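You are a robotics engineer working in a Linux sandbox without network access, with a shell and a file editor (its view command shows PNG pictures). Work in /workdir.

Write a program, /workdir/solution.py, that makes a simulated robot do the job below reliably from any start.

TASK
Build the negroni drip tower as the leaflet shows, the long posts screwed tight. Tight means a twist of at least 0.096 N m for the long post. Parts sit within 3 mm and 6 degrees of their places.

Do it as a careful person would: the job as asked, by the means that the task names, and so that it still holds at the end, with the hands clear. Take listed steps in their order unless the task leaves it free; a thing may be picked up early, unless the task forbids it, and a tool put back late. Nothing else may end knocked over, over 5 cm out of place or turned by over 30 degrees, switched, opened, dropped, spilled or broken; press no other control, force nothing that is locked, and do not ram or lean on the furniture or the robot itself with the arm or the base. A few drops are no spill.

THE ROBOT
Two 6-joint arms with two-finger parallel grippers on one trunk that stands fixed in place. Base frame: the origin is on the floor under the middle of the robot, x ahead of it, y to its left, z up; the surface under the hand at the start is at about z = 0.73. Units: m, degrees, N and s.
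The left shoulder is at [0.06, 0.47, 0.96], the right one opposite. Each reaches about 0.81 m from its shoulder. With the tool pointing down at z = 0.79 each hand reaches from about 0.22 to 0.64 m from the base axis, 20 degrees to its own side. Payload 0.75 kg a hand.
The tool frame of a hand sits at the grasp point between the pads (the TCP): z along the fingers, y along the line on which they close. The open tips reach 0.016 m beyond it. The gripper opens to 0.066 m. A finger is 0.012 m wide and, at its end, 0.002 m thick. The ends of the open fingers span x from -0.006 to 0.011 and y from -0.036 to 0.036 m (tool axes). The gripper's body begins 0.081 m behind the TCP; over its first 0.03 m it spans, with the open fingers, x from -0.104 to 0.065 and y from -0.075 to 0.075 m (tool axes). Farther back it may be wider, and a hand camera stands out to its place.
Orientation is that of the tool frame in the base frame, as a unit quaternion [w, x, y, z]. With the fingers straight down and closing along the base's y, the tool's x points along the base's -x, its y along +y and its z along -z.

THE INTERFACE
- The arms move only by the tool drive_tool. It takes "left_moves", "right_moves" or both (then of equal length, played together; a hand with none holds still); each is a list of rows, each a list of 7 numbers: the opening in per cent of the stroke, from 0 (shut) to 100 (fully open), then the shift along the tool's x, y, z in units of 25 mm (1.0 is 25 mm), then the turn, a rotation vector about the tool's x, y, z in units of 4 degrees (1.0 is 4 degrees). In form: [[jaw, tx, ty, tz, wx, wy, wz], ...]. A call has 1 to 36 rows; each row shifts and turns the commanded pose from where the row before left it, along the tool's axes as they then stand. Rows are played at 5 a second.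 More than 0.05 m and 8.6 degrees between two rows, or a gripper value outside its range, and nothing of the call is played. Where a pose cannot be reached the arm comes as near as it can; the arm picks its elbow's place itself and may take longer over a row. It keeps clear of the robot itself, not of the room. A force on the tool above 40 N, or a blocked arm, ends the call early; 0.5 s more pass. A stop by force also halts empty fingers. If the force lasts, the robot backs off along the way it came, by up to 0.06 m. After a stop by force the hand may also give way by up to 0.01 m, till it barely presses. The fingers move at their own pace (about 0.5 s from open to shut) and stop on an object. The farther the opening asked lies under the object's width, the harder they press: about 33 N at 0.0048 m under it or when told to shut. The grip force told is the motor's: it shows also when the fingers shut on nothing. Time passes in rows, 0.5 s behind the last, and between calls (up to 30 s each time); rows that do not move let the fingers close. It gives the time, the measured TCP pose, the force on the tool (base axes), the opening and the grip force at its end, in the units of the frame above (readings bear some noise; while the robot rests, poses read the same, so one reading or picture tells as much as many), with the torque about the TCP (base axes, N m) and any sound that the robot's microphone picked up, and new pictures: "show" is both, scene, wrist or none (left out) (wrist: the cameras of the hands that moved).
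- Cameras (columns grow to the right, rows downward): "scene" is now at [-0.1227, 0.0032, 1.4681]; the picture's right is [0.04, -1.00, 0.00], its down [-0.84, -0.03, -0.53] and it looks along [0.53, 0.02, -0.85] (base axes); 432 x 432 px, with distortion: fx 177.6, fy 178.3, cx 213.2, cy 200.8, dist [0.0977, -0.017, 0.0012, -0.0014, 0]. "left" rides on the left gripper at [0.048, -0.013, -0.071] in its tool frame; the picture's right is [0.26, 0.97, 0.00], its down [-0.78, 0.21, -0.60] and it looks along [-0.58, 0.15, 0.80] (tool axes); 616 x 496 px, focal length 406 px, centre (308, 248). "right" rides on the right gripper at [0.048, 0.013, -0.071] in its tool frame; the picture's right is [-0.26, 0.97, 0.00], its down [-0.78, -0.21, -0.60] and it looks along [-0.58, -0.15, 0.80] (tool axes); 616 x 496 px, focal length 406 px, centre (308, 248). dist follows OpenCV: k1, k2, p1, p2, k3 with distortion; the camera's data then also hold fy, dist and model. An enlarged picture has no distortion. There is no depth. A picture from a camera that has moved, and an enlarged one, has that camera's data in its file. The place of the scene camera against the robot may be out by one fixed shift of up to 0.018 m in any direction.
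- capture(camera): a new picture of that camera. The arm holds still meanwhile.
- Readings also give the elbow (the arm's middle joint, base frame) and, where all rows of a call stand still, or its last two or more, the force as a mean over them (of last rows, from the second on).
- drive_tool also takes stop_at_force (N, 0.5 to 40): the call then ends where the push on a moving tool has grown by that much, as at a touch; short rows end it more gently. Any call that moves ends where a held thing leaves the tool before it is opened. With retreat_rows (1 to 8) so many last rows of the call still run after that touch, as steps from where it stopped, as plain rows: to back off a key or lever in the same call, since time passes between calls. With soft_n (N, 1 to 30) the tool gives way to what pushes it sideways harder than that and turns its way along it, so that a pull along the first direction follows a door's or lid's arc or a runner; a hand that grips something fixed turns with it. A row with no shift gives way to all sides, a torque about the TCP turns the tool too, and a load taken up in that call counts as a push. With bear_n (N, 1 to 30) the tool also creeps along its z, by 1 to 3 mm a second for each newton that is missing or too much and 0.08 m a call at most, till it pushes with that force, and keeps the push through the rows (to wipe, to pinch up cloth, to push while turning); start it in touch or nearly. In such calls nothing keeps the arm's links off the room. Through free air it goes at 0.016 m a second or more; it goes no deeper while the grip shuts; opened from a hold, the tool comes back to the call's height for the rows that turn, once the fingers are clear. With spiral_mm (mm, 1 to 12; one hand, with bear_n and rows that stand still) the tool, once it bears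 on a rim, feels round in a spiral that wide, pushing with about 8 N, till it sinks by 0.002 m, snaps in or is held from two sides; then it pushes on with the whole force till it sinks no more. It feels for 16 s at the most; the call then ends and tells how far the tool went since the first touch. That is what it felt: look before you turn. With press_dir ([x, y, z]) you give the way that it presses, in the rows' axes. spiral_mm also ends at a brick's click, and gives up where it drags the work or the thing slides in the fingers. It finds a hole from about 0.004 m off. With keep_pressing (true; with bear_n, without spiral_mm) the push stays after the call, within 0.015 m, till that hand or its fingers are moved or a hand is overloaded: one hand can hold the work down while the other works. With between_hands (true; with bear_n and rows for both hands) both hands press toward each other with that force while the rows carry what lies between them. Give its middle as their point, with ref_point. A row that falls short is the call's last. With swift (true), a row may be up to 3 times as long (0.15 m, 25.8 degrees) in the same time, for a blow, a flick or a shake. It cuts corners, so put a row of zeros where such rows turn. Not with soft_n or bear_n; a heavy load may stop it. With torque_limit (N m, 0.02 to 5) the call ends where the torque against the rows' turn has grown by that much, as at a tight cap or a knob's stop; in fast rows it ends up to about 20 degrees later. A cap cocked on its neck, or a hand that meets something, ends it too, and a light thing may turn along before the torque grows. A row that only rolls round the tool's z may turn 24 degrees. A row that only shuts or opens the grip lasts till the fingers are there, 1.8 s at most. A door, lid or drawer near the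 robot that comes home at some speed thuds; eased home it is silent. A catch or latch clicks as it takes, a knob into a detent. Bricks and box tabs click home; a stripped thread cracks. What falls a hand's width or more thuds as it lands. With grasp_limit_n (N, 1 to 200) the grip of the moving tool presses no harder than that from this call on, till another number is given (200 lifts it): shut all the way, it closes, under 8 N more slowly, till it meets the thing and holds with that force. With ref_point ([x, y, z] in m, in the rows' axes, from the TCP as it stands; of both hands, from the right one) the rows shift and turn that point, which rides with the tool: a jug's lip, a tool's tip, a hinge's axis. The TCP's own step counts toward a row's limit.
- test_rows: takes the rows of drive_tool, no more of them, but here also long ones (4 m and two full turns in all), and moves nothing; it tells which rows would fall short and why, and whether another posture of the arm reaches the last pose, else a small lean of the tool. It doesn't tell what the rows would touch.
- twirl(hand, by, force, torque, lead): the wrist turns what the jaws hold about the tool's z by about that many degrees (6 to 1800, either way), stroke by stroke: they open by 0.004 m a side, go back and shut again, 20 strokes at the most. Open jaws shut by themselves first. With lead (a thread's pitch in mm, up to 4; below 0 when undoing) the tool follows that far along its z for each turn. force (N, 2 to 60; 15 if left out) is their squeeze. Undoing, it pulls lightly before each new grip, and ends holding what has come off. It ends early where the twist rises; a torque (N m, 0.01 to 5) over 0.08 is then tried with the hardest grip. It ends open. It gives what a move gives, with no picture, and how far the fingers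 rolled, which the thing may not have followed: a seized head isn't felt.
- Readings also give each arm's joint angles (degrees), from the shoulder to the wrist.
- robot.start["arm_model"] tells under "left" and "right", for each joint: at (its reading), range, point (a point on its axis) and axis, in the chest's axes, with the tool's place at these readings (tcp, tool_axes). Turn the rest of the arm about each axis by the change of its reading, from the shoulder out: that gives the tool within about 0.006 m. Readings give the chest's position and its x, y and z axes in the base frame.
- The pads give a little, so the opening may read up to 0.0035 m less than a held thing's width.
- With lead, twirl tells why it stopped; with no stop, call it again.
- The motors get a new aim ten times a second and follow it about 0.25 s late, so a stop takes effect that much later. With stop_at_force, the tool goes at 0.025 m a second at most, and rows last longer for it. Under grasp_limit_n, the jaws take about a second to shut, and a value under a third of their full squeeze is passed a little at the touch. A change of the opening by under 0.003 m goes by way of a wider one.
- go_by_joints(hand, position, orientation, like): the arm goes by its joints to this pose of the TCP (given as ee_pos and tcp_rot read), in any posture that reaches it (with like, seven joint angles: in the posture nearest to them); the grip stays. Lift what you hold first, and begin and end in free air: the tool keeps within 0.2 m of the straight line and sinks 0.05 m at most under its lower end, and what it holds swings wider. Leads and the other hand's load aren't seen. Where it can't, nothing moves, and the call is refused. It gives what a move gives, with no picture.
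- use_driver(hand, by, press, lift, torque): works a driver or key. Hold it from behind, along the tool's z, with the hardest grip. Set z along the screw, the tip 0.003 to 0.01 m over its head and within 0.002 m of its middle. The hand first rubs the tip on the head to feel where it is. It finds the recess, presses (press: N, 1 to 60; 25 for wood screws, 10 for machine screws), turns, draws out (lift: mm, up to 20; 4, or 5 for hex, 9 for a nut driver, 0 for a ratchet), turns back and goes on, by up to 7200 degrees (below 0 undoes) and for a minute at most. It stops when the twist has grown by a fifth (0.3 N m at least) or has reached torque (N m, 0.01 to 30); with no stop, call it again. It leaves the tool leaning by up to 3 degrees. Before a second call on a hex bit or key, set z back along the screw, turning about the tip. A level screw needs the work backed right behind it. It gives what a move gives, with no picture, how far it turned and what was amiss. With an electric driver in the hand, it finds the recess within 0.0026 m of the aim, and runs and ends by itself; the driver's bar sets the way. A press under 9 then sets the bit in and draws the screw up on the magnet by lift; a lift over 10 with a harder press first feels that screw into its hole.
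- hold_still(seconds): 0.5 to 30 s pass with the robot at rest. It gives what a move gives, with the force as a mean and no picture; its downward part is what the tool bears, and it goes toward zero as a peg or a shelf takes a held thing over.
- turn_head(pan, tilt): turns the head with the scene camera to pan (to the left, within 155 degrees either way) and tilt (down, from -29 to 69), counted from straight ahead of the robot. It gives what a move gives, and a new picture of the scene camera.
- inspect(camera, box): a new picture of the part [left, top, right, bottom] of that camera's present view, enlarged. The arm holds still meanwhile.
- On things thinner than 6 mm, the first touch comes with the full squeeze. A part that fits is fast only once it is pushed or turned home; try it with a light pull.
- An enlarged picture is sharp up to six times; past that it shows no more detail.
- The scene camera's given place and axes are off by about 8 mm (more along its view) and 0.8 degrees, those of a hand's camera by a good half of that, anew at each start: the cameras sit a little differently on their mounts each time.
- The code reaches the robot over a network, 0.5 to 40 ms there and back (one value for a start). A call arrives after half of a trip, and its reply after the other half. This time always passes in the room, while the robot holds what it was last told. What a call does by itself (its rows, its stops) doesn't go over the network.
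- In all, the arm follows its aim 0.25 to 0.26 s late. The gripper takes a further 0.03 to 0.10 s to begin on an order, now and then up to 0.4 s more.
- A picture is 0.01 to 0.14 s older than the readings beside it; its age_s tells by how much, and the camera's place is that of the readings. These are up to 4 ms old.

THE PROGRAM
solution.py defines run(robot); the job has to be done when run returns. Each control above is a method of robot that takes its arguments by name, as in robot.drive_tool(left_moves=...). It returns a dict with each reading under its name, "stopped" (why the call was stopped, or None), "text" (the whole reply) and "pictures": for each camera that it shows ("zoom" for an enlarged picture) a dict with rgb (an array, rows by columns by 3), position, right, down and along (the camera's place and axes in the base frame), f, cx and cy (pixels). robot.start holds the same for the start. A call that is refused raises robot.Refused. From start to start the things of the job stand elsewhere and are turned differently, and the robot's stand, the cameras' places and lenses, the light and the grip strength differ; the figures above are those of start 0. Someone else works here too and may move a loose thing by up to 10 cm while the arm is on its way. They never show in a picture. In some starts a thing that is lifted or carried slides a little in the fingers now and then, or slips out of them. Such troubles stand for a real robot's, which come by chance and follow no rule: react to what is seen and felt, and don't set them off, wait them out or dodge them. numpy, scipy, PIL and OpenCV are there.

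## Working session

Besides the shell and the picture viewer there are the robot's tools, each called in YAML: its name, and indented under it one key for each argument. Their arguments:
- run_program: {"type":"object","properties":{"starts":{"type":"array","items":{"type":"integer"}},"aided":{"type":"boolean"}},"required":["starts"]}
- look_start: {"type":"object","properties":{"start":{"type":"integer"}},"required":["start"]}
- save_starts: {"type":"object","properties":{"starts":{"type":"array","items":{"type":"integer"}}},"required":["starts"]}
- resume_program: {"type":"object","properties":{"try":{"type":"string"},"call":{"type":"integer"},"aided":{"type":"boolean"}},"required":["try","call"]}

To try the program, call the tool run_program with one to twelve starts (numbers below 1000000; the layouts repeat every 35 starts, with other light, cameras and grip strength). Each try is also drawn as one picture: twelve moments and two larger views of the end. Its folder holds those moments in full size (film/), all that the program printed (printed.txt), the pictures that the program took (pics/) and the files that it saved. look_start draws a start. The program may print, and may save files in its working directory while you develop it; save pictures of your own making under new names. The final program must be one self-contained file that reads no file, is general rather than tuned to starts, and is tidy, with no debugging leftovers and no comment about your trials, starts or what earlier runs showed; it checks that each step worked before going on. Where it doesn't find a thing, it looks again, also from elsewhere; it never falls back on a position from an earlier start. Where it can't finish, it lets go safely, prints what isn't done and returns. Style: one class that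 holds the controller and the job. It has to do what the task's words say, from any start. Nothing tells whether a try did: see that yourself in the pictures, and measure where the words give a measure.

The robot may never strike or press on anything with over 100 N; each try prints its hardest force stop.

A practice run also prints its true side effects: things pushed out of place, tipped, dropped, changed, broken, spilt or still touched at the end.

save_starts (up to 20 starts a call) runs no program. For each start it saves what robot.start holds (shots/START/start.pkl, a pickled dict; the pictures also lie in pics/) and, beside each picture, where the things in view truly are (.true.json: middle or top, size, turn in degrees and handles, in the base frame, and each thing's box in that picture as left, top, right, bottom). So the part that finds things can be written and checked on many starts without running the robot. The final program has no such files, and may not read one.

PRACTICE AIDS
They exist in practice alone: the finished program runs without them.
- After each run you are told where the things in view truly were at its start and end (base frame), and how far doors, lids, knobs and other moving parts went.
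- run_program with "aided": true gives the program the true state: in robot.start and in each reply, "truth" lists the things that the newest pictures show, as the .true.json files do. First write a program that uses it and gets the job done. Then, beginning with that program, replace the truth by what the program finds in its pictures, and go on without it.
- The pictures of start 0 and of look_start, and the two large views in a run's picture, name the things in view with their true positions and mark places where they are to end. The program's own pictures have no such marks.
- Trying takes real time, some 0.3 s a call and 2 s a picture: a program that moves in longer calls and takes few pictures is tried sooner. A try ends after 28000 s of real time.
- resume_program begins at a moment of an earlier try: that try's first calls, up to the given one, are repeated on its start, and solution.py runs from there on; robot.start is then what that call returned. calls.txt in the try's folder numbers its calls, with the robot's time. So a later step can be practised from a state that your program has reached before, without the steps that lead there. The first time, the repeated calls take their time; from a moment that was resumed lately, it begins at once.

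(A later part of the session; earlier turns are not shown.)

```bash
cd /workdir && cat src/c_motion.py src/f_plans.py
```

```text
    # ------------------------------------------------------------ moving the arms

    def joints_at(self, hand, tool):
        """The joint readings at which the tool truly has this pose."""
        arm = self.arms[hand]
        plain = inverse(self.stand_error(hand)) @ tool @ inverse(nudge(self.mean[arm.jitter]))
        return joints_for(hand, plain) - self.mean[arm.offsets]

    def lag(self, hand, q):
        arm = self.arms[hand]
        return (joint_lag(q) + arm.bias)[arm.way, range(6)]

    def lose_command(self, hand):
        """After the robot has moved a hand by itself, its command is only roughly known."""
        arm = self.arms[hand]
        arm.exact, arm.command = False, links(hand, arm.q - self.lag(hand, arm.q))[-1]

    def renew_command(self, hand):
        """Makes the command known exactly again, without much of a move. Close to the robot's body that has to wait."""
        arm = self.arms[hand]
        command = links(hand, arm.q - self.lag(hand, arm.q))[-1]
        with suppress(self.robot.Refused):
            self.take(self.robot.go_by_joints(
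                hand=hand, position=list(command[:3, 3] / 1000), like=list(np.insert(arm.q / DEG, 2, 0)),
                orientation=list(np.roll(Rotation.from_matrix(command[:3, :3]).as_quat(), 1))))
            arm.exact, arm.command = True, command

    def drive(self, hand, commands, **options):
        """Plays commanded poses as rows, in the robot's steps of 0.1 mm and 0.01 degrees. Gives the view, if asked for."""
        arm, views = self.arms[hand], {}
        for first in range(0, len(commands), 36):
            rows = []
            for command in commands[first:first + 36]:
                step = inverse(arm.command) @ command
                degrees, way = Rotation.from_matrix(step[:3, :3]).as_rotvec(degrees=True).round(2), step[:3, 3].round(1)
                rows.append([100 * arm.jaw / OPEN, *way / 25, *degrees / 4])
                arm.command = arm.command @ nudge([*degrees * DEG, *way])
            reply = self.robot.drive_tool(**{hand + "_moves": np.array(rows).tolist()}, **options)
            views = self.take(reply)
            if reply["stopped"] or "out of reach" in reply["text"]:
                self.lose_command(hand)
            if reply["stopped"] and "torque grew" not in reply["stopped"]:
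                raise Failure(f"the {hand} arm was stopped: {reply['stopped']}")
        return views.get(hand)

    def follow(self, hand, path, free=True):
        """Takes the joints through these readings, one a row, leading each joint by its friction."""
        arm = self.arms[hand]
        start, turned_at, commands = arm.q, arm.q.copy(), []
        for k, q in enumerate(path):
            ahead = path[min(k + 2, len(path) - 1)] - turned_at
            arm.way = np.where(np.abs(ahead) > 0.07 * DEG, ahead > 0, arm.way)
            turned_at = np.where(arm.way, np.maximum(turned_at, q), np.minimum(turned_at, q))
            command = links(hand, q - self.lag(hand, q))[-1]
            last = commands[-1] if commands else arm.command
            count = int(max(norm(command[:3, 3] - last[:3, 3]) / 48, norm(rotation_between(last, command)) / 0.145)) + 1
            commands += [between(last, command, (n + 1) / count) for n in range(count)]
        self.fade(arm.jitter, JITTER, np.exp(-norm(path[-1] - start) / 0.4))
        self.drive(hand, commands + commands[-1:])
        if free:
            error = arm.q - path[-1]
            sliding = (np.abs(arm.q - start) > 0.15 * DEG) | (error * (2 * arm.way - 1) > 0)
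            arm.bias[arm.way, range(6)] += np.where(sliding, 0.6, 0.4) * np.clip(error, -0.6 * DEG, 0.6 * DEG)
            arm.bias = np.clip(arm.bias, -0.8 * DEG, 0.8 * DEG)

    def line(self, hand, start, end, pace):
        """Joint readings along a straight line between two true poses, a pace apart."""
        count = int(max(norm(end[:3, 3] - start[:3, 3]) / pace, norm(rotation_between(start, end)) / (0.006 * pace))) + 1
        return [self.joints_at(hand, between(start, end, (k + 1) / count)) for k in range(count)]

    def slide(self, hand, tool, pace=10.0, free=True):
        """Moves the tool in a straight line to a true pose."""
        path = self.line(hand, self.where(hand), tool, pace)
        if min(joint_room(q) for q in path) < -7 * DEG:
            raise Failure(f"the {hand} arm cannot reach")
        self.follow(hand, path, free)

    def settle(self, hand, tool, point=(0, 0, 0), tolerance=0.6, tries=4):
        """Corrects the pose till a point that rides with the tool is in its place."""
        for _ in range(tries):
            now = self.where(hand)
            error = (apply(tool, point) - apply(now, point)) * (1, 1, 0.5)
            if norm(error) < tolerance and norm(rotation_between(now, tool)) < 0.8 * DEG:
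                return
            self.follow(hand, [self.joints_at(hand, tool)])

    def set_jaw(self, hand, opening):
        arm = self.arms[hand]
        arm.jaw = min(opening, OPEN)
        self.drive(hand, [arm.command] * 3)

    def hand_view(self, hand):
        return self.drive(hand, [self.arms[hand].command], show="wrist")

    # ------------------------------------------------------------ keeping clear

    def surroundings(self, hand, but=(), parked=False):
        """Point clouds of all that this arm could hit."""
        clouds = [cloud(apply(self.where(name), self.things[name].shape.points)) for name in self.known(but)
                  if self.things[name].parent != hand]
        clouds += [cloud(stroke((PLATE_FRONT, y, PLATE_TOP), (PLATE_FRONT, y + 200, PLATE_TOP), 6)[0])
                   for y in range(-600, 600, 200)]
        for body, frame in self.bodies(OTHER[hand], PARKED if parked else None):
            corners, parts = apply(frame, body.points), np.linspace(0, 1, 9)[:, None]
            clouds.append(cloud(np.vstack([a + parts * (b - a) for a, b in itertools.combinations(corners, 2)])))
        return surround(clouds)

    def gaps(self, hand, q, jaw, around, load=(), ease=3.0):
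        """Distances from the arm's bodies and its load to the table and to things near. Fingers may come closer."""
        bodies = self.bodies(hand, q, jaw)
        bodies += [(body, bodies[2][1] @ frame) for body, frame in load]
        result = []
        for k, (body, frame) in enumerate(bodies):
            x, _, z = apply(frame, body.points).T
            over_table = np.minimum(z - TABLE, np.maximum(z - PLATE_TOP, x - PLATE_FRONT)).min()
            result += [gap + ease * (k < 2) for gap in (over_table, *body_gaps(body, frame, around))]
        return np.array(result)

    def grasp_of(self, name):
        """The pose of a held thing in its hand."""
        thing = self.things[name]
        return thing.frame @ nudge(self.mean[thing.index])

    def load(self, hand):
        """The body that a hand holds, if any, with its pose in the hand."""
        name = self.arms[hand].held
        return [(self.things[name].shape.body, self.grasp_of(name))] if name else []

    def route(self, hand, goal, margin):
        """Joint readings to pass through, on straight joint moves, to get to the goal clear of everything."""
        arm, around, load = self.arms[hand], self.surroundings(hand), self.load(hand)
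        jaw = arm.gap if arm.held else max(arm.gap, arm.jaw)
        ends = [(links(hand, q)[-1][:3, 3], self.gaps(hand, q, jaw, around, load).min()) for q in (arm.q, goal)]

        def clear(a, b):
            count = int(np.abs(b - a) @ LEVERS / 14) + 1
            for k in self.random.permutation(count):
                q = a + (b - a) * (k + 1) / count
                position = links(hand, q)[-1][:3, 3]
                needed = min(margin, *(gap - 1.5 + 0.25 * max(norm(position - end) - 30, 0) for end, gap in ends))
                if position[0] < 130 or self.gaps(hand, q, jaw, around, load).min() < needed:
                    return False
            return True

        def shortened(path):
            far = next(k for k in range(len(path) - 1, 0, -1) if k == 1 or clear(path[0], path[k]))
            return [path[far]] + (shortened(path[far:]) if far < len(path) - 1 else [])

        def ways_out(q):
            tool, paths = self.locate_tool(hand, q)[0], [[q]]
            for frame in (shift(z=35) @ tool, shift(z=90) @ tool, tool @ shift(z=-BACK)):
                via = self.joints_at(hand, frame)
                paths += [[q, via]] * bool(joint_room(via) > 0 and np.abs(via - q).max() < 1 and clear(q, via))
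            for path, height in itertools.product(paths[:], np.array([7, 15, 26]) * DEG):
                via = np.clip(path[-1] + height * np.array([0, -1.3, 0.6, 0, 0.5, 0]), JOINT_LOW, JOINT_HIGH)
                paths += [path + [via]] * clear(path[-1], via)
            return paths

        if clear(arm.q, goal):
            return [goal]
        trees = ways_out(arm.q), ways_out(goal)
        pairs = [(np.abs(np.diff(first + last[::-1], axis=0)).sum(0) @ LEVERS, first, last)
                 for first, last in itertools.product(*trees)]
        for _, first, last in sorted(pairs, key=lambda pair: pair[0]):
            if clear(first[-1], last[-1]):
                return shortened(first + last[::-1])
        for attempt in range(900):
            own, other = trees[attempt % 2], trees[1 - attempt % 2]
            branch = own[self.random.integers(len(own))]
            step = self.random.normal((0, -10, 8, 0, 2, 0), (12, 10, 14, 8, 10, 15)) * DEG
            via = branch[-1] + self.random.uniform(0.2, 1.2) * (step + self.random.uniform(0, 0.4) * (other[0][0] - branch[-1]))
            via = np.clip(via, JOINT_LOW, JOINT_HIGH)
            if clear(branch[-1], via):
                own.append(branch + [via])
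                nearest = min(other, key=lambda path: np.abs(path[-1] - via) @ LEVERS)
                if clear(via, nearest[-1]):
                    path = own[-1] + nearest[::-1]
                    return shortened(path[::-1] if attempt % 2 else path)
        raise Failure(f"no free way for the {hand} arm")

    def travel(self, hand, goal, margin=22.0):
        """Moves the arm through free air to these joint readings."""
        arm, path = self.arms[hand], []
        if not arm.exact:
            self.renew_command(hand)
        start = arm.q
        for via in self.route(hand, goal, margin):
            count = int(max(np.abs(via - start) @ LEVERS / 38, np.abs(via - start).max() / (5.5 * DEG))) + 2
            parts = np.linspace(0, 1, count + 1)[1:]
            path += [start + (via - start) * (part - np.sin(2 * np.pi * part) / 18) for part in parts] + [via]
            start = via
        self.follow(hand, path)

    def park(self, hand):
        if np.abs(self.arms[hand].q - PARKED).max() > 4 * DEG:
            self.travel(hand, PARKED)

    # ------------------------------------------------------------ planning ahead

    def seat_of(self, name):
        """A part's goal in the tower. The valve's knob has to face the label, and the shelves lie along the base."""
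        x, z, depth = SEATS[name]
        yaws = [90 * self.label_side] if name == "valve" else range(0, 360, 15 if self.things[name].shape.round else 180)
        return Record(parent="base", depth=depth,
                      frames=[self.where("base") @ shift(x, 0, z) @ turn(2, yaw * DEG) for yaw in yaws])

    def waiting(self):
        """The parts that are not in the tower yet, in the leaflet's order."""
        return [name for name in SEATS if self.things[name].parent != "base"]

    def cost_later(self, name, start):
        """How hard a part's step will be from this pose, with the tower at its site and built up to that step."""
        state, waiting = self.saved(), self.waiting()
        if self.site is not None:
            self.put("base", self.site, np.zeros(6))
        for earlier in waiting[:waiting.index(name)]:
            self.put(earlier, shift(SEATS[earlier][0], 0, SEATS[earlier][1]), np.zeros(6), "base")
        plan = self.plan_move(name, self.picks(name, start), self.seat_of(name))
        self.restore(state)
        return plan.cost if plan else np.inf

    def over_post(self, hand, base, x):
        """The tool pose at which a hand grips the long post at x from above, at the start of a stroke."""
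        q = self.joints_at(hand, shift(*apply(base, (x, 0, SCREWED_HOME + 115))) @ turn(1, np.pi))
        return self.locate_tool(hand, np.append(q[:5], -SIDE[hand] * STROKE / 2))[0]

    def screwing_hand(self, base, x):
        """How awkward it is to screw in the post at x, and the better hand for it."""
        options = []
        for hand in SIDE:
            tool = self.over_post(hand, base, x)
            if norm((tool[:3, 3] - apply(base, (x, 0, 0)))[:2]) < 1:
                options.append((self.strain(hand, tool @ turn(2, STROKE / 2), LIFT)[0], hand))
        return min(options, default=(np.inf, None))

    def swept_by(self, start, end):
        """The room that the base takes up on a straight way between two poses."""
        outline = SHAPES["base"].body.points * (1, 1, 8)
        return hull(np.vstack([apply(start, outline), apply(end, outline)]))

    def clouds(self, names):
        return {name: surround([cloud(apply(self.where(name), self.things[name].shape.points))]) for name in names}

    def in_the_way(self, site, clouds):
        """Those of the things that would come too near the base on its way to a site, or there."""
        base = self.where("base")
        bodies = self.swept_by(base, base), self.swept_by(base, site), self.swept_by(site, site)
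        gaps = {name: [body_gaps(body, np.eye(4), around)[0] for body in bodies] for name, around in clouds.items()}
        return [name for name, (now, on_the_way, there) in gaps.items()
                if on_the_way < min(now - 1, 11) or there < min(14, now + 14 * (norm(site - base).max() > 1))]

    def choose_site(self):
        """Chooses where to drag the base, so that the arms reach all of the tower and few parts have to make room."""
        base, options = self.where("base"), []
        fixed = [name for name in self.known() if name in (*FIXTURES, *SHELVES, *RACKED)]
        fixed, loose = self.clouds(fixed), self.clouds(self.known(but=["base", *fixed]))
        for x, y in [base[:2, 3], *itertools.product(range(260, 530, 14), range(-200, 220, 14))]:
            site = pose(base[:3, :3], (x, y, base[2, 3]))
            cost = sum(self.screwing_hand(site, hole)[0] for hole in (-SPAN, SPAN))
            if cost < np.inf and self.over_table(apply(site, SHAPES["base"].body.points)).min() > 6:
                if not self.in_the_way(site, fixed):
                    cost += sum((max(0, from_shoulder(hand, site[:3, 3])[0] - 540) / 45) ** 2 for hand in SIDE)
                    options.append((cost + 1.2 * len(self.in_the_way(site, loose)) + (norm(site - base).max() > 1), site))
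        best, tried = (np.inf, None), []
        for cost, self.site in sorted(options, key=lambda option: option[0]):
            if cost < best[0] and len(tried) < 25 and all(norm(self.site - other).max() > 18 for other in tried):
                tried.append(self.site)
                for name in ("pale shelf", "dark shelf", *RACKED):
                    if cost < best[0]:
                        cost += min(self.cost_later(name, self.where(name)), 25) / (1 if name in SHELVES else 3)
                best = min(best, (cost, self.site), key=lambda option: option[0])
        self.site = best[1]
        if self.site is None:
            raise Failure("there is no place for the tower within reach")

    def rate_spots(self, name, spots):
        """How unhandy places on the table are for a part, and how much room it would have there."""
        form, base = self.things[name].shape, self.where("base")
        site = base if self.site is None else self.site
        bodies = [(self.things[other].shape.body, inverse(self.where(other))) for other in self.known(but=[name])]
        bodies.append((self.swept_by(base, site), np.eye(4)))
        probes = spots[:, None] + UP * np.array([8, 22, 45, 75])[:, None]
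        room = np.min([(apply(back, probes) @ body.planes[:, :3].T + body.planes[:, 3]).max(2).min(1)
                       for body, back in bodies], axis=0) - norm(form.points[:, :2]).max()
        reaches = [from_shoulder(hand, spots)[0] for hand in SIDE if from_shoulder(hand, self.where(name)[:3, 3])[0] < 770]
        shortfalls = ((45 - room) / 18, (200 - norm(spots - site[:3, 3])) / 60, (110 - self.over_table(spots)) / 45,
                      (PLATE_FRONT + 90 - spots[:, 0]) / 30)
        return (np.min([np.square((reach - 430) / 90) for reach in reaches or [0 * room]], axis=0)
                + np.square(np.maximum(shortfalls, 0)).sum(0)), room

    def free_spots(self, name):
        """Places on the table where a part could wait, the handiest first."""
        spots = np.array(list(itertools.product(range(240, 660, 12), range(-640, 600, 12), [TABLE])))
        (costs, room), chosen = self.rate_spots(name, spots), []
        for k in np.argsort(costs):
            if room[k] > 14 and len(chosen) < 24 and all(norm(spots[k] - spots[other]) > 55 for other in chosen):
                if self.over_table(spots[k]) > self.things[name].shape.radius + 15:
                    chosen.append(k)
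        return spots[chosen]

    def plan_relocation(self, name):
        """The cost and the goal of the best move to a spot from which the part's own step is possible.

        An upended part that cannot be laid on its side is let go just over the table, tipped so that it rights itself.
        """
        form, now = self.things[name].shape, self.where(name)
        rests = [(0, 0)] + [(tilt, 0) for tilt in form.leanings if tilt < UPENDED and tilt_of(now) > 15 * DEG]
        rests += [(70 * DEG, 4), (70 * DEG, 20)] * bool(tilt_of(now) > UPENDED)
        best, picks = (np.inf, None), self.picks(name, now)
        for tilt, fall in [rest for rest in rests if tilt_of(now) - rest[0] < 130 * DEG]:
            any_yaw = form.round and tilt == 0 and name != "valve"
            for count, spot in enumerate(self.free_spots(name)):
                if best[0] < 6 + 2 * count:
                    return best
                frames = [shift(*spot + fall * UP) @ resting(form, tilt, yaw * DEG) for yaw in range(0, 360, 15)]
                if not self.plan_move(name, picks, Record(parent=None, depth=0, frames=frames), best[0]):
                    continue
                for choice in [frames] if any_yaw else [[frame] for frame in frames[::3]]:
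                    goal = Record(parent=None, depth=0, frames=choice)
                    plan = self.plan_move(name, picks, goal, best[0] - 2 - fall / 2)
                    if plan:
                        cost = plan.cost + fall / 2 + self.cost_later(name, choice[0])
                        best = min(best, (cost, goal), key=lambda option: option[0])
            if best[0] < 30:
                break
        return best

    def push_ways(self, name):
        """Yields the free ways on which a part could be pushed to a handier place, with the gain, the best first."""
        form, now = self.things[name].shape, self.where(name)
        middle = apply(now, form.centre) * (1, 1, 0) + TABLE * UP
        gaps = {other: self.nearness(name, now, [other]) for other in self.known(but=[name])}
        ways = np.array([length * turn(2, angle * DEG)[:3, 0] for angle in range(0, 360, 15) for length in (35, 70, 110)])
        gains = self.rate_spots(name, middle[None])[0] - self.rate_spots(name, middle + ways)[0]
        for k in np.argsort(-gains):
            frames = [shift(*ways[k] * part) @ now for part in np.linspace(0.1, 1, 6)]
            if gains[k] > 0.3 and self.over_table(middle + 1.5 * ways[k]) > min(form.radius + 20, self.over_table(middle)):
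                if all(self.nearness(name, frame, [other]) > min(gap, 6) - 2.5
                       for other, gap in gaps.items() if gap < 120 for frame in frames):
                    yield gains[k], ways[k]

    def stances(self, name, around):
        """The easiest ways for the fingertips to get down to where a part lies: each a cost, a hand and its tool pose."""
        form, now, result = self.things[name].shape, self.where(name), []
        foot = apply(now, form.centre) * (1, 1, 0) + UP * max(apply(now, form.points)[:, 2].min(), TABLE)
        for hand, swing, lean, roll in itertools.product(SIDE, range(-90, 91, 15), (0, 15, 30, 40, 50), range(0, 360, 15)):
            tool = (shift(*foot + UP * (4 + 5 * np.sin(lean * DEG))) @ turn(2, from_shoulder(hand, foot)[1] + swing * DEG)
                    @ turn(1, np.pi - lean * DEG) @ turn(2, roll * DEG) @ shift(-PAD_X, 0, -PAD_TIP))
            cost, readings = self.strain(hand, tool, LIFT) if abs(tool[2, 1]) < 0.2 and (lean or not swing) else (0, None)
            if readings:
                result.append((cost + (lean / 28) ** 2 + self.crowding(hand, readings, 20, around[hand]), hand, tool))
        return sorted((stance for stance in result if stance[0] < np.inf), key=lambda stance: stance[0])[:60]

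    def plan_push(self, name):
        """The best way to shift a part along the table, either pinched anyhow or with the fingertips behind it."""
        points, own = apply(self.where(name), self.things[name].shape.points), self.clouds([name])[name]
        around, best = {hand: self.surroundings(hand, but=[name], parked=True) for hand in SIDE}, Record(cost=np.inf)

        def room(tool, jaw):
            fingers = [body_gaps(finger, tool @ shift(y=side * jaw / 2), own)[0] for finger, side in zip(FINGERS, (-1, 1))]
            return min(*fingers, *(body_gaps(body, tool, own)[0] - 4 for body in HAND))

        for (gain, way), (cost, hand, tool), pinch in itertools.product(
                list(self.push_ways(name))[:24], self.stances(name, around), (True, False)):
            ahead, across = unit(way), tool[:3, 1]
            cost += -gain + (3 * abs(across @ self.where(name)[:3, 2]) if pinch
                             else 2 + 6 * max(0.3 - tool[:3, 2] @ ahead, 0) + 2 * abs(across @ ahead))
            if cost >= best.cost or not pinch and tool[:3, 2] @ ahead < -0.3:
                continue
            jaw = min(0.45 * np.ptp(points @ np.cross(ahead, UP)), 30) * (abs(across @ ahead) < 0.4)
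            starts = ([(tool, jaw) for jaw in range(26, 67, 8)] if pinch
                      else [(shift(*-back * ahead) @ tool, jaw) for back in range(12, 130, 4)])
            tool, jaw = next((start for start in starts if room(*start) > 4), (None, None))
            for part in (0, 0.5, 1):
                strain, readings = (np.inf, None) if tool is None else self.strain(hand, shift(*way * part) @ tool, LIFT)
                hopeful = readings and cost < best.cost
                cost += (strain + self.crowding(hand, readings, jaw, around[hand])) / 3 if hopeful else np.inf
            if cost < best.cost:
                best = Record(cost=cost, hand=hand, jaw=jaw, tool=tool, way=way, pinch=pinch)
        return best if best.cost < np.inf else None

    def resting_on(self, name):
        """The waiting parts that stand on this one."""
        bottoms = {other: apply(self.where(other), self.things[other].shape.points)[:, 2].min() for other in self.waiting()}
        return [other for other, bottom in bottoms.items()
                if bottom > bottoms[name] + 7 and self.nearness(other, self.where(other), [name]) < 3.5]
```

```bash
cd /workdir && cat src/[a-z]_*.py > solution.py && python3 -m py_compile solution.py && cp -r src /tmp/src_v15 && cp solution.py /tmp/solution_v15.py && grep -n "truth\|open(\|pickle\|import " solution.py | head -20
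```

```text
8:import itertools
9:from contextlib import suppress
10:from copy import copy
11:from types import SimpleNamespace as Record
13:import cv2
14:import numpy as np
15:from scipy.linalg import block_diag
16:from scipy.spatial import ConvexHull
17:from scipy.spatial.transform import Rotation
```

run_program:
  starts: [28,29,30,31,32,33,34,111,118,125]
  aided: false

```text
start 28: the program ran to its end; ended at 1675 s after 729 calls; force stops 0; side effects: none; picture: runs/048_start28/film.png
truly, at the start (base frame, m): tower base middle [0.478, -0.001, 0.743], turned 100.0 degrees; short post middle [0.536, 0.264, 0.801], turned -90.0 degrees; finial middle [0.375, 0.052, 0.743], turned 17.0 degrees; short post middle [0.536, 0.204, 0.801], turned -90.0 degrees; finial middle [0.638, 0.084, 0.743], turned -111.0 degrees; dark shelf middle [0.322, 0.268, 0.749], turned -78.0 degrees; pale shelf middle [0.42, 0.289, 0.749], turned -78.0 degrees; flask middle [0.377, -0.197, 0.763], turned 97.0 degrees; copper funnel middle [0.325, -0.285, 0.746], turned 172.0 degrees; infusion chamber middle [0.622, -0.277, 0.758], turned -155.0 degrees; peel basket middle [0.337, -0.009, 0.748], turned -148.0 degrees; drip spreader middle [0.453, -0.279, 0.737], turned -139.0 degrees; drip valve middle [0.453, -0.183, 0.751], turned 20.0 degrees; reservoir middle [0.545, -0.438, 0.76], turned 155.0 degrees; reservoir lid middle [0.319, -0.378, 0.743], turned -8.0 degrees; long post middle [0.536, 0.384, 0.815], turned 90.0 degrees
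truly, at the end (base frame, m): tower base middle [0.323, 0.023, 0.743], turned 100.0 degrees; short post middle [0.334, -0.042, 0.927], turned -111.0 degrees; finial middle [0.311, 0.088, 0.977], turned -61.0 degrees; short post middle [0.311, 0.088, 0.927], turned -110.0 degrees; finial middle [0.334, -0.042, 0.977], turned -131.0 degrees; dark shelf middle [0.323, 0.022, 0.873], turned -80.0 degrees; pale shelf middle [0.323, 0.023, 0.959], turned -80.0 degrees; flask middle [0.323, 0.022, 0.783], turned 107.0 degrees; copper funnel middle [0.322, 0.022, 0.816], turned -163.0 degrees; infusion chamber middle [0.323, 0.023, 0.886], turned -98.0 degrees; peel basket middle [0.323, 0.023, 0.905], turned -142.0 degrees; drip spreader middle [0.324, 0.023, 0.925], turned -55.0 degrees; drip valve middle [0.328, 0.024, 0.967], turned 102.0 degrees; reservoir middle [0.322, 0.023, 1.004], turned 149.0 degrees; reservoir lid middle [0.322, 0.022, 1.04], turned -76.0 degrees; long post middle [0.334, -0.042, 0.819], turned 19.0 degrees
The tower is built.

start 29: the program ran to its end; ended at 1524 s after 641 calls; force stops 0; side effects: none; picture: runs/048_start29/film.png
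truly, at the start (base frame, m): tower base middle [0.472, 0.068, 0.743], turned -87.0 degrees; short post middle [0.577, 0.288, 0.801], turned -105.0 degrees; finial middle [0.492, -0.072, 0.743], turned -110.0 degrees; short post middle [0.561, 0.23, 0.801], turned -105.0 degrees; finial middle [0.597, -0.046, 0.743], turned 93.0 degrees; dark shelf middle [0.315, 0.37, 0.749], turned -108.0 degrees; pale shelf middle [0.41, 0.338, 0.749], turned -108.0 degrees; flask middle [0.432, -0.149, 0.763], turned 48.0 degrees; copper funnel middle [0.297, -0.16, 0.746], turned 33.0 degrees; infusion chamber middle [0.376, -0.441, 0.758], turned -30.0 degrees; peel basket middle [0.612, 0.008, 0.748], turned 17.0 degrees; drip spreader middle [0.305, 0.026, 0.737], turned -127.0 degrees; drip valve middle [0.397, -0.244, 0.751], turned -117.0 degrees; reservoir middle [0.607, -0.248, 0.76], turned -95.0 degrees; reservoir lid middle [0.322, -0.348, 0.743], turned 60.0 degrees; long post middle [0.607, 0.404, 0.815], turned 75.0 degrees
truly, at the end (base frame, m): tower base middle [0.3, 0.026, 0.743], turned -90.0 degrees; short post middle [0.299, -0.04, 0.927], turned -105.0 degrees; finial middle [0.3, 0.092, 0.977], turned -96.0 degrees; short post middle [0.3, 0.092, 0.927], turned -135.0 degrees; finial middle [0.299, -0.04, 0.977], turned 121.0 degrees; dark shelf middle [0.3, 0.026, 0.873], turned -90.0 degrees; pale shelf middle [0.299, 0.026, 0.959], turned -90.0 degrees; flask middle [0.299, 0.025, 0.783], turned 47.0 degrees; copper funnel middle [0.299, 0.025, 0.816], turned 17.0 degrees; infusion chamber middle [0.3, 0.026, 0.886], turned -46.0 degrees; drip spreader middle [0.3, 0.025, 0.925], turned -129.0 degrees; drip valve middle [0.294, 0.026, 0.967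], turned -92.0 degrees; reservoir middle [0.299, 0.026, 1.004], turned -50.0 degrees; reservoir lid middle [0.299, 0.025, 1.04], turned -1.0 degrees; long post middle [0.299, -0.04, 0.819], turned 22.0 degrees; long post middle [0.3, 0.092, 0.819], turned -29.0 degrees
The tower is built.

start 30: the program ran to its end; ended at 1657 s after 700 calls; force stops 0; side effects: none; picture: runs/048_start30/film.png
truly, at the start (base frame, m): tower base middle [0.475, 0.044, 0.743], turned -87.0 degrees; short post middle [0.674, 0.211, 0.801], turned -122.0 degrees; finial middle [0.284, 0.206, 0.743], turned 37.0 degrees; short post middle [0.642, 0.16, 0.801], turned -122.0 degrees; finial middle [0.324, 0.119, 0.743], turned -94.0 degrees; dark shelf middle [0.409, 0.272, 0.749], turned -76.0 degrees; pale shelf middle [0.506, 0.296, 0.749], turned -76.0 degrees; flask middle [0.334, 0.022, 0.763], turned 68.0 degrees; copper funnel middle [0.61, -0.068, 0.746], turned 132.0 degrees; infusion chamber middle [0.339, -0.146, 0.758], turned -3.0 degrees; peel basket middle [0.606, 0.02, 0.748], turned 90.0 degrees; drip spreader middle [0.378, -0.251, 0.737], turned -20.0 degrees; drip valve middle [0.303, -0.297, 0.751], turned 12.0 degrees; reservoir middle [0.588, -0.345, 0.76], turned 119.0 degrees; reservoir lid middle [0.315, -0.389, 0.743], turned -134.0 degrees; long post middle [0.737, 0.313, 0.815], turned 58.0 degrees
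truly, at the end (base frame, m): tower base middle [0.31, 0.025, 0.743], turned -85.0 degrees; short post middle [0.315, -0.04, 0.927], turned -160.0 degrees; finial middle [0.315, -0.04, 0.977], turned 118.0 degrees; short post middle [0.305, 0.091, 0.927], turned -168.0 degrees; finial middle [0.305, 0.091, 0.977], turned -104.0 degrees; dark shelf middle [0.31, 0.026, 0.873], turned -85.0 degrees; pale shelf middle [0.31, 0.025, 0.959], turned -85.0 degrees; flask middle [0.31, 0.024, 0.783], turned 72.0 degrees; copper funnel middle [0.311, 0.024, 0.816], turned 107.0 degrees; infusion chamber middle [0.31, 0.026, 0.886], turned 2.0 degrees; drip spreader middle [0.31, 0.027, 0.925], turned -45.0 degrees; drip valve middle [0.305, 0.025, 0.967], turned -86.0 degrees; reservoir middle [0.31, 0.025, 1.004], turned -176.0 degrees; reservoir lid middle [0.309, 0.025, 1.04], turned 171.0 degrees; long post middle [0.315, -0.041, 0.819], turned -21.0 degrees; long post middle [0.305, 0.091, 0.819], turned -17.0 degrees
The tower is built.

start 31: the program ran to its end; ended at 1661 s after 705 calls; force stops 0; side effects: none; picture: runs/048_start31/film.png
truly, at the start (base frame, m): tower base middle [0.37, -0.031, 0.743], turned 16.0 degrees; short post middle [0.514, 0.25, 0.801], turned -103.0 degrees; finial middle [0.397, 0.163, 0.743], turned -107.0 degrees; short post middle [0.501, 0.191, 0.801], turned -103.0 degrees; finial middle [0.441, 0.104, 0.743], turned 5.0 degrees; dark shelf middle [0.294, 0.268, 0.749], turned -74.0 degrees; pale shelf middle [0.39, 0.297, 0.749], turned -74.0 degrees; flask middle [0.391, -0.217, 0.763], turned -81.0 degrees; copper funnel middle [0.53, -0.164, 0.746], turned -70.0 degrees; infusion chamber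 middle [0.59, -0.331, 0.758], turned -159.0 degrees; peel basket middle [0.276, -0.165, 0.748], turned 112.0 degrees; drip spreader middle [0.27, -0.262, 0.737], turned -82.0 degrees; drip valve middle [0.366, -0.301, 0.751], turned 144.0 degrees; reservoir middle [0.367, -0.457, 0.76], turned -112.0 degrees; reservoir lid middle [0.257, -0.424, 0.743], turned -101.0 degrees; long post middle [0.541, 0.367, 0.815], turned 77.0 degrees
truly, at the end (base frame, m): tower base middle [0.341, 0.046, 0.743], turned 16.0 degrees; short post middle [0.278, 0.028, 0.927], turned -44.0 degrees; finial middle [0.405, 0.065, 0.977], turned -136.0 degrees; short post middle [0.405, 0.065, 0.927], turned -73.0 degrees; finial middle [0.278, 0.028, 0.977], turned -25.0 degrees; dark shelf middle [0.341, 0.046, 0.873], turned 16.0 degrees; pale shelf middle [0.341, 0.047, 0.959], turned 16.0 degrees; flask middle [0.341, 0.045, 0.783], turned 87.0 degrees; drip spreader middle [0.341, 0.044, 0.925], turned -172.0 degrees; drip valve middle [0.343, 0.041, 0.967], turned 17.0 degrees; reservoir middle [0.341, 0.047, 1.004], turned 53.0 degrees; reservoir lid middle [0.341, 0.046, 1.04], turned 126.0 degrees; long post middle [0.278, 0.028, 0.819], turned 25.0 degrees; valve block middle [0.38, -0.38, 0.744], turned -90.0 degrees; shelf rest middle [0.343, 0.283, 0.737], turned -74.0 degrees; glassware block middle [0.475, -0.254, 0.744], turned -91.0 degrees
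The tower is built.

start 32: the program ran to its end; ended at 1697 s after 731 calls; force stops 0; side effects: none; picture: runs/048_start32/film.png
truly, at the start (base frame, m): tower base middle [0.501, 0.016, 0.743], turned -86.0 degrees; short post middle [0.604, 0.322, 0.801], turned -70.0 degrees; finial middle [0.39, 0.098, 0.743], turned -91.0 degrees; short post middle [0.624, 0.265, 0.801], turned -70.0 degrees; finial middle [0.404, 0.009, 0.743], turned -31.0 degrees; dark shelf middle [0.296, 0.335, 0.749], turned -105.0 degrees; pale shelf middle [0.393, 0.31, 0.749], turned -105.0 degrees; flask middle [0.673, 0.159, 0.763], turned -110.0 degrees; copper funnel middle [0.432, -0.233, 0.746], turned 119.0 degrees; infusion chamber middle [0.447, -0.139, 0.758], turned 65.0 degrees; peel basket middle [0.352, -0.106, 0.748], turned -102.0 degrees; drip spreader middle [0.315, -0.237, 0.737], turned -32.0 degrees; drip valve middle [0.317, -0.414, 0.751], turned -102.0 degrees; reservoir middle [0.638, -0.348, 0.756], turned -102.0 degrees; reservoir lid middle [0.298, -0.343, 0.743], turned 72.0 degrees; long post middle [0.564, 0.435, 0.815], turned 110.0 degrees
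truly, at the end (base frame, m): tower base middle [0.311, 0.059, 0.743], turned -84.0 degrees; short post middle [0.318, -0.007, 0.927], turned -115.0 degrees; finial middle [0.318, -0.007, 0.977], turned -106.0 degrees; short post middle [0.304, 0.125, 0.927], turned -99.0 degrees; finial middle [0.304, 0.125, 0.977], turned -57.0 degrees; dark shelf middle [0.311, 0.059, 0.873], turned -84.0 degrees; pale shelf middle [0.311, 0.058, 0.959], turned -84.0 degrees; flask middle [0.311, 0.059, 0.783], turned 119.0 degrees; copper funnel middle [0.311, 0.058, 0.816], turned 109.0 degrees; infusion chamber middle [0.312, 0.06, 0.886], turned 82.0 degrees; peel basket middle [0.312, 0.06, 0.905], turned -141.0 degrees; drip spreader middle [0.312, 0.061, 0.925], turned -87.0 degrees; drip valve middle [0.306, 0.058, 0.967], turned -80.0 degrees; reservoir middle [0.311, 0.059, 1.004], turned -40.0 degrees; reservoir lid middle [0.311, 0.059, 1.04], turned 5.0 degrees; long post middle [0.318, -0.007, 0.819], turned 60.0 degrees
The tower is built.

start 33: the program ran to its end; ended at 1466 s after 633 calls; force stops 0; side effects: none; picture: runs/048_start33/film.png
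truly, at the start (base frame, m): tower base middle [0.483, 0.076, 0.743], turned -87.0 degrees; short post middle [0.544, 0.307, 0.801], turned -83.0 degrees; finial middle [0.341, 0.187, 0.743], turned 106.0 degrees; short post middle [0.551, 0.247, 0.801], turned -83.0 degrees; finial middle [0.32, 0.08, 0.743], turned -96.0 degrees; dark shelf middle [0.328, 0.366, 0.749], turned -99.0 degrees; pale shelf middle [0.427, 0.351, 0.749], turned -99.0 degrees; flask middle [0.442, -0.082, 0.763], turned -95.0 degrees; copper funnel middle [0.598, -0.062, 0.746], turned 21.0 degrees; infusion chamber middle [0.433, -0.226, 0.758], turned 157.0 degrees; peel basket middle [0.309, -0.095, 0.748], turned 144.0 degrees; drip spreader middle [0.353, -0.181, 0.737], turned -22.0 degrees; drip valve middle [0.622, -0.232, 0.751], turned 134.0 degrees; reservoir middle [0.447, -0.425, 0.76], turned -124.0 degrees; reservoir lid middle [0.337, -0.368, 0.743], turned -127.0 degrees; long post middle [0.529, 0.426, 0.815], turned 97.0 degrees
truly, at the end (base frame, m): tower base middle [0.289, 0.047, 0.743], turned -86.0 degrees; short post middle [0.293, -0.019, 0.927], turned -117.0 degrees; finial middle [0.285, 0.113, 0.977], turned 50.0 degrees; short post middle [0.285, 0.113, 0.927], turned -117.0 degrees; finial middle [0.293, -0.019, 0.977], turned -33.0 degrees; dark shelf middle [0.289, 0.047, 0.873], turned 94.0 degrees; pale shelf middle [0.289, 0.046, 0.959], turned -86.0 degrees; flask middle [0.289, 0.048, 0.783], turned -90.0 degrees; copper funnel middle [0.289, 0.047, 0.816], turned -19.0 degrees; infusion chamber middle [0.289, 0.047, 0.886], turned 159.0 degrees; peel basket middle [0.288, 0.047, 0.905], turned 59.0 degrees; drip spreader middle [0.288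, 0.048, 0.925], turned -47.0 degrees; drip valve middle [0.284, 0.046, 0.967], turned -94.0 degrees; reservoir middle [0.289, 0.046, 1.004], turned -135.0 degrees; reservoir lid middle [0.288, 0.046, 1.04], turned 162.0 degrees; long post middle [0.293, -0.019, 0.819], turned 57.0 degrees
The tower is built.

start 34: the program ran to its end; ended at 1666 s after 728 calls; force stops 0; side effects: none; picture: runs/048_start34/film.png
truly, at the start (base frame, m): tower base middle [0.589, 0.105, 0.743], turned -95.0 degrees; short post middle [0.62, 0.354, 0.801], turned -74.0 degrees; finial middle [0.37, 0.129, 0.743], turned -7.0 degrees; short post middle [0.637, 0.296, 0.801], turned -74.0 degrees; finial middle [0.478, 0.198, 0.743], turned -83.0 degrees; dark shelf middle [0.362, 0.378, 0.749], turned -93.0 degrees; pale shelf middle [0.462, 0.373, 0.749], turned -93.0 degrees; flask middle [0.495, -0.074, 0.763], turned -85.0 degrees; copper funnel middle [0.369, -0.011, 0.746], turned 152.0 degrees; infusion chamber middle [0.519, -0.37, 0.758], turned 45.0 degrees; peel basket middle [0.461, 0.078, 0.748], turned -61.0 degrees; drip spreader middle [0.376, -0.111, 0.737], turned 10.0 degrees; drip valve middle [0.497, -0.28, 0.76], turned -86.0 degrees; reservoir middle [0.399, -0.279, 0.76], turned 26.0 degrees; reservoir lid middle [0.461, -0.177, 0.743], turned -155.0 degrees; long post middle [0.586, 0.469, 0.815], turned 106.0 degrees
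truly, at the end (base frame, m): tower base middle [0.349, 0.046, 0.743], turned -95.0 degrees; short post middle [0.343, -0.02, 0.927], turned -110.0 degrees; finial middle [0.355, 0.111, 0.977], turned -57.0 degrees; short post middle [0.355, 0.111, 0.927], turned -110.0 degrees; finial middle [0.343, -0.02, 0.977], turned -163.0 degrees; dark shelf middle [0.349, 0.046, 0.873], turned -95.0 degrees; pale shelf middle [0.349, 0.046, 0.959], turned -95.0 degrees; flask middle [0.349, 0.045, 0.783], turned -106.0 degrees; copper funnel middle [0.349, 0.045, 0.816], turned 161.0 degrees; infusion chamber middle [0.349, 0.045, 0.886], turned 85.0 degrees; drip spreader middle [0.35, 0.045, 0.925], turned -86.0 degrees; drip valve middle [0.344, 0.046, 0.967], turned -96.0 degrees; reservoir middle [0.349, 0.046, 1.004], turned 160.0 degrees; reservoir lid middle [0.349, 0.045, 1.04], turned -69.0 degrees; long post middle [0.343, -0.02, 0.819], turned 67.0 degrees; long post middle [0.355, 0.111, 0.819], turned 48.0 degrees
The tower is built.

start 111: the program ran to its end; ended at 1585 s after 728 calls; force stops 0; side effects: none; picture: runs/048_start111/film.png
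truly, at the start (base frame, m): tower base middle [0.532, 0.113, 0.743], turned -89.0 degrees; short post middle [0.685, 0.244, 0.801], turned -86.0 degrees; finial middle [0.334, 0.084, 0.743], turned -161.0 degrees; short post middle [0.689, 0.184, 0.801], turned -86.0 degrees; finial middle [0.376, 0.092, 0.743], turned -63.0 degrees; dark shelf middle [0.417, 0.368, 0.749], turned -58.0 degrees; pale shelf middle [0.502, 0.421, 0.749], turned -58.0 degrees; flask middle [0.639, 0.111, 0.763], turned 88.0 degrees; copper funnel middle [0.482, -0.198, 0.746], turned 155.0 degrees; infusion chamber middle [0.453, -0.102, 0.758], turned 130.0 degrees; peel basket middle [0.403, -0.365, 0.748], turned -24.0 degrees; drip spreader middle [0.397, -0.183, 0.737], turned -56.0 degrees; drip valve middle [0.538, -0.4, 0.751], turned -16.0 degrees; reservoir middle [0.639, 0.006, 0.76], turned -3.0 degrees; reservoir lid middle [0.368, -0.001, 0.743], turned 138.0 degrees; long post middle [0.676, 0.363, 0.815], turned 94.0 degrees
truly, at the end (base frame, m): tower base middle [0.342, 0.015, 0.743], turned -90.0 degrees; short post middle [0.342, -0.051, 0.927], turned -150.0 degrees; finial middle [0.342, 0.081, 0.977], turned -146.0 degrees; short post middle [0.342, 0.081, 0.927], turned -147.0 degrees; finial middle [0.341, -0.051, 0.977], turned 178.0 degrees; dark shelf middle [0.341, 0.015, 0.873], turned -90.0 degrees; pale shelf middle [0.342, 0.015, 0.959], turned -90.0 degrees; flask middle [0.341, 0.015, 0.783], turned 118.0 degrees; copper funnel middle [0.342, 0.015, 0.816], turned 154.0 degrees; infusion chamber middle [0.341, 0.015, 0.886], turned 172.0 degrees; drip spreader middle [0.341, 0.016, 0.925], turned -71.0 degrees; drip valve middle [0.336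, 0.015, 0.967], turned -91.0 degrees; reservoir middle [0.341, 0.014, 1.004], turned -79.0 degrees; reservoir lid middle [0.342, 0.014, 1.04], turned -117.0 degrees; long post middle [0.342, -0.051, 0.819], turned 40.0 degrees; long post middle [0.342, 0.081, 0.819], turned 58.0 degrees
The tower is built.

start 118: the program ran to its end; ended at 1375 s after 597 calls; force stops 0; side effects: none; picture: runs/048_start118/film.png
truly, at the start (base frame, m): tower base middle [0.519, 0.081, 0.743], turned 7.0 degrees; short post middle [0.679, 0.268, 0.801], turned -66.0 degrees; finial middle [0.364, -0.021, 0.743], turned 75.0 degrees; short post middle [0.703, 0.213, 0.801], turned -66.0 degrees; finial middle [0.468, -0.208, 0.743], turned 135.0 degrees; dark shelf middle [0.424, 0.27, 0.749], turned -76.0 degrees; pale shelf middle [0.521, 0.295, 0.749], turned -76.0 degrees; flask middle [0.405, -0.126, 0.763], turned 25.0 degrees; copper funnel middle [0.53, -0.095, 0.746], turned 71.0 degrees; infusion chamber middle [0.648, -0.397, 0.758], turned -165.0 degrees; peel basket middle [0.354, -0.399, 0.748], turned -110.0 degrees; drip spreader middle [0.288, -0.169, 0.737], turned -86.0 degrees; drip valve middle [0.439, -0.048, 0.751], turned 39.0 degrees; reservoir middle [0.313, -0.303, 0.76], turned 41.0 degrees; reservoir lid middle [0.285, -0.045, 0.743], turned 3.0 degrees; long post middle [0.63, 0.378, 0.815], turned 114.0 degrees
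truly, at the end (base frame, m): tower base middle [0.354, 0.068, 0.743], turned 10.0 degrees; short post middle [0.289, 0.057, 0.927], turned -110.0 degrees; finial middle [0.419, 0.079, 0.977], turned 24.0 degrees; finial middle [0.29, 0.057, 0.977], turned -140.0 degrees; dark shelf middle [0.354, 0.068, 0.873], turned 10.0 degrees; pale shelf middle [0.354, 0.068, 0.959], turned 10.0 degrees; drip valve middle [0.355, 0.063, 0.967], turned 11.0 degrees; reservoir middle [0.355, 0.069, 1.004], turned 170.0 degrees; reservoir lid middle [0.355, 0.069, 1.04], turned -63.0 degrees; long post middle [0.289, 0.057, 0.819], turned 64.0 degrees; valve block middle [0.43, -0.33, 0.744], turned -90.0 degrees; shelf rest middle [0.472, 0.282, 0.737], turned -76.0 degrees
The tower is built.

start 125: the program ran to its end; ended at 1522 s after 670 calls; force stops 0; side effects: none; picture: runs/048_start125/film.png
truly, at the start (base frame, m): tower base middle [0.47, 0.05, 0.743], turned -90.0 degrees; short post middle [0.67, 0.245, 0.801], turned -60.0 degrees; finial middle [0.316, 0.108, 0.743], turned 67.0 degrees; short post middle [0.7, 0.192, 0.801], turned -60.0 degrees; finial middle [0.59, 0.084, 0.743], turned -118.0 degrees; dark shelf middle [0.412, 0.337, 0.749], turned -77.0 degrees; pale shelf middle [0.509, 0.36, 0.749], turned -77.0 degrees; flask middle [0.613, -0.011, 0.763], turned -79.0 degrees; copper funnel middle [0.6, -0.228, 0.746], turned -31.0 degrees; infusion chamber middle [0.309, -0.378, 0.758], turned -25.0 degrees; peel basket middle [0.303, -0.187, 0.748], turned 90.0 degrees; drip spreader middle [0.331, -0.057, 0.737], turned 166.0 degrees; drip valve middle [0.639, -0.331, 0.751], turned -104.0 degrees; reservoir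 middle [0.455, -0.423, 0.76], turned 2.0 degrees; reservoir lid middle [0.439, -0.16, 0.743], turned -48.0 degrees; long post middle [0.611, 0.349, 0.815], turned 120.0 degrees
truly, at the end (base frame, m): tower base middle [0.307, 0.025, 0.743], turned -91.0 degrees; short post middle [0.306, -0.041, 0.927], turned -136.0 degrees; finial middle [0.309, 0.09, 0.977], turned 68.0 degrees; short post middle [0.308, 0.09, 0.927], turned -179.0 degrees; finial middle [0.306, -0.041, 0.977], turned -179.0 degrees; dark shelf middle [0.308, 0.025, 0.873], turned -91.0 degrees; pale shelf middle [0.307, 0.024, 0.959], turned -91.0 degrees; flask middle [0.307, 0.025, 0.783], turned -125.0 degrees; copper funnel middle [0.308, 0.025, 0.816], turned 13.0 degrees; infusion chamber middle [0.307, 0.024, 0.886], turned 109.0 degrees; drip spreader middle [0.308, 0.024, 0.925], turned 133.0 degrees; drip valve middle [0.302, 0.024, 0.967], turned -92.0 degrees; reservoir middle [0.307, 0.024, 1.004], turned 121.0 degrees; reservoir lid middle [0.307, 0.024, 1.04], turned 11.0 degrees; long post middle [0.306, -0.041, 0.819], turned 23.0 degrees; long post middle [0.309, 0.091, 0.819], turned 59.0 degrees
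The tower is built.
```

```bash
cd /workdir/runs/048_start33 && ls; ls pics | wc -l; ls pics | tail -90 | grep png | tr '\n' ' '; tail -130 calls.txt | cut -c1-150
```

```text
calls.txt
film
film.png
pics
printed.txt
solution.py
368
550_left.png 554_left.png 557_left.png 560_left.png 566_left.png 570_left.png 572_left.png 576_left.png 578_left.png 581_left.png 585_right.png 590_right.png 593_right.png 595_right.png 603_right.png 605_right.png 608_right.png 611_right.png 616_right.png 620_right.png 622_right.png 626_right.png 628_right.png 630_right.png 632_right.png 636_right.png 638_right.png 642_right.png 645_right.png 650_right.png 654_right.png 656_right.png 663_right.png 666_right.png 672_scene.png 673_zoom.png 674_zoom.png 675_zoom.png 676_zoom.png 677_zoom.png 678_zoom.png 679_zoom.png 680_zoom.png 681_zoom.png 682_zoom.png 504 1214.2 s drive_tool
505 1215.1 s drive_tool
506 1219.1 s drive_tool
507 1219.8 s drive_tool
508 1221.2 s drive_tool
509 1223.5 s drive_tool
510 1224.3 s drive_tool
511 1233.3 s drive_tool
512 1239.1 s drive_tool
513 1239.8 s drive_tool
514 1241.3 s drive_tool
515 1243.1 s drive_tool
516 1244.0 s drive_tool
517 1245.4 s drive_tool
518 1247.3 s drive_tool
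519 1248.0 s drive_tool
520 1256.2 s drive_tool
521 1256.9 s drive_tool
522 1257.7 s drive_tool
523 1259.1 s drive_tool
524 1259.8 s drive_tool
525 1261.1 s drive_tool
526 1262.0 s drive_tool
527 1266.0 s drive_tool
528 1266.7 s drive_tool
529 1268.1 s drive_tool
530 1268.8 s drive_tool
531 1270.2 s drive_tool
532 1272.5 s drive_tool
533 1273.3 s drive_tool
534 1281.1 s drive_tool
535 1288.9 s drive_tool
536 1290.8 s drive_tool
537 1291.6 s drive_tool
538 1293.0 s drive_tool
539 1294.7 s drive_tool
540 1296.1 s drive_tool
541 1298.0 s drive_tool
542 1298.8 s drive_tool
543 1306.1 s drive_tool
544 1310.9 s drive_tool
545 1311.6 s drive_tool
546 1313.1 s drive_tool
547 1313.8 s drive_tool
548 1315.1 s drive_tool
549 1316.0 s drive_tool
550 1317.0 s drive_tool
551 1317.9 s drive_tool
552 1318.8 s drive_tool
553 1322.8 s drive_tool
554 1323.5 s drive_tool
555 1325.4 s drive_tool
556 1326.2 s drive_tool
557 1327.5 s drive_tool
558 1329.9 s drive_tool
559 1330.6 s drive_tool
560 1339.1 s drive_tool
561 1341.0 s drive_tool
562 1341.8 s drive_tool
563 1343.3 s drive_tool
564 1345.0 s drive_tool
565 1346.4 s drive_tool
566 1348.3 s drive_tool
567 1349.1 s drive_tool
568 1356.2 s drive_tool
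569 1364.2 s drive_tool
570 1366.4 s drive_tool
571 1367.1 s drive_tool
572 1368.9 s drive_tool
573 1369.6 s drive_tool
574 1371.2 s drive_tool
575 1372.1 s drive_tool
576 1373.9 s drive_tool
577 1374.6 s drive_tool
578 1376.2 s drive_tool
579 1376.9 s drive_tool
580 1378.3 s drive_tool
581 1379.1 s drive_tool
582 1380.9 s drive_tool
583 1381.7 s drive_tool
584 1383.6 s drive_tool
585 1384.5 s drive_tool
586 1388.5 s drive_tool
587 1389.2 s drive_tool
588 1390.8 s drive_tool
589 1391.5 s drive_tool
590 1393.1 s drive_tool
591 1395.4 s drive_tool
592 1396.2 s drive_tool
593 1405.0 s drive_tool
594 1407.7 s drive_tool
595 1408.5 s drive_tool
596 1410.0 s drive_tool
597 1411.8 s drive_tool
598 1413.1 s drive_tool
599 1415.0 s drive_tool
600 1415.8 s drive_tool
601 1423.0 s drive_tool
602 1431.0 s drive_tool
603 1433.7 s drive_tool
604 1434.5 s drive_tool
605 1435.9 s drive_tool
606 1436.6 s drive_tool
607 1438.3 s drive_tool
608 1439.2 s drive_tool
609 1440.2 s drive_tool
610 1441.1 s drive_tool
611 1442.1 s drive_tool
612 1443.6 s drive_tool
613 1444.3 s drive_tool
614 1445.9 s drive_tool
615 1448.2 s drive_tool
616 1449.0 s drive_tool
617 1450.2 s hold_still
618 1451.0 s go_by_joints
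619 1452.1 s drive_tool
620 1459.9 s drive_tool
621 1462.4 s drive_tool
622 1463.5 s turn_head
623 1463.5 s inspect
624 1463.6 s inspect
625 1463.7 s inspect
626 1463.7 s inspect
627 1463.8 s inspect
628 1463.9 s inspect
629 1464.0 s inspect
630 1464.1 s inspect
631 1464.2 s inspect
632 1464.2 s inspect
633 1466.2 s hold_still
```

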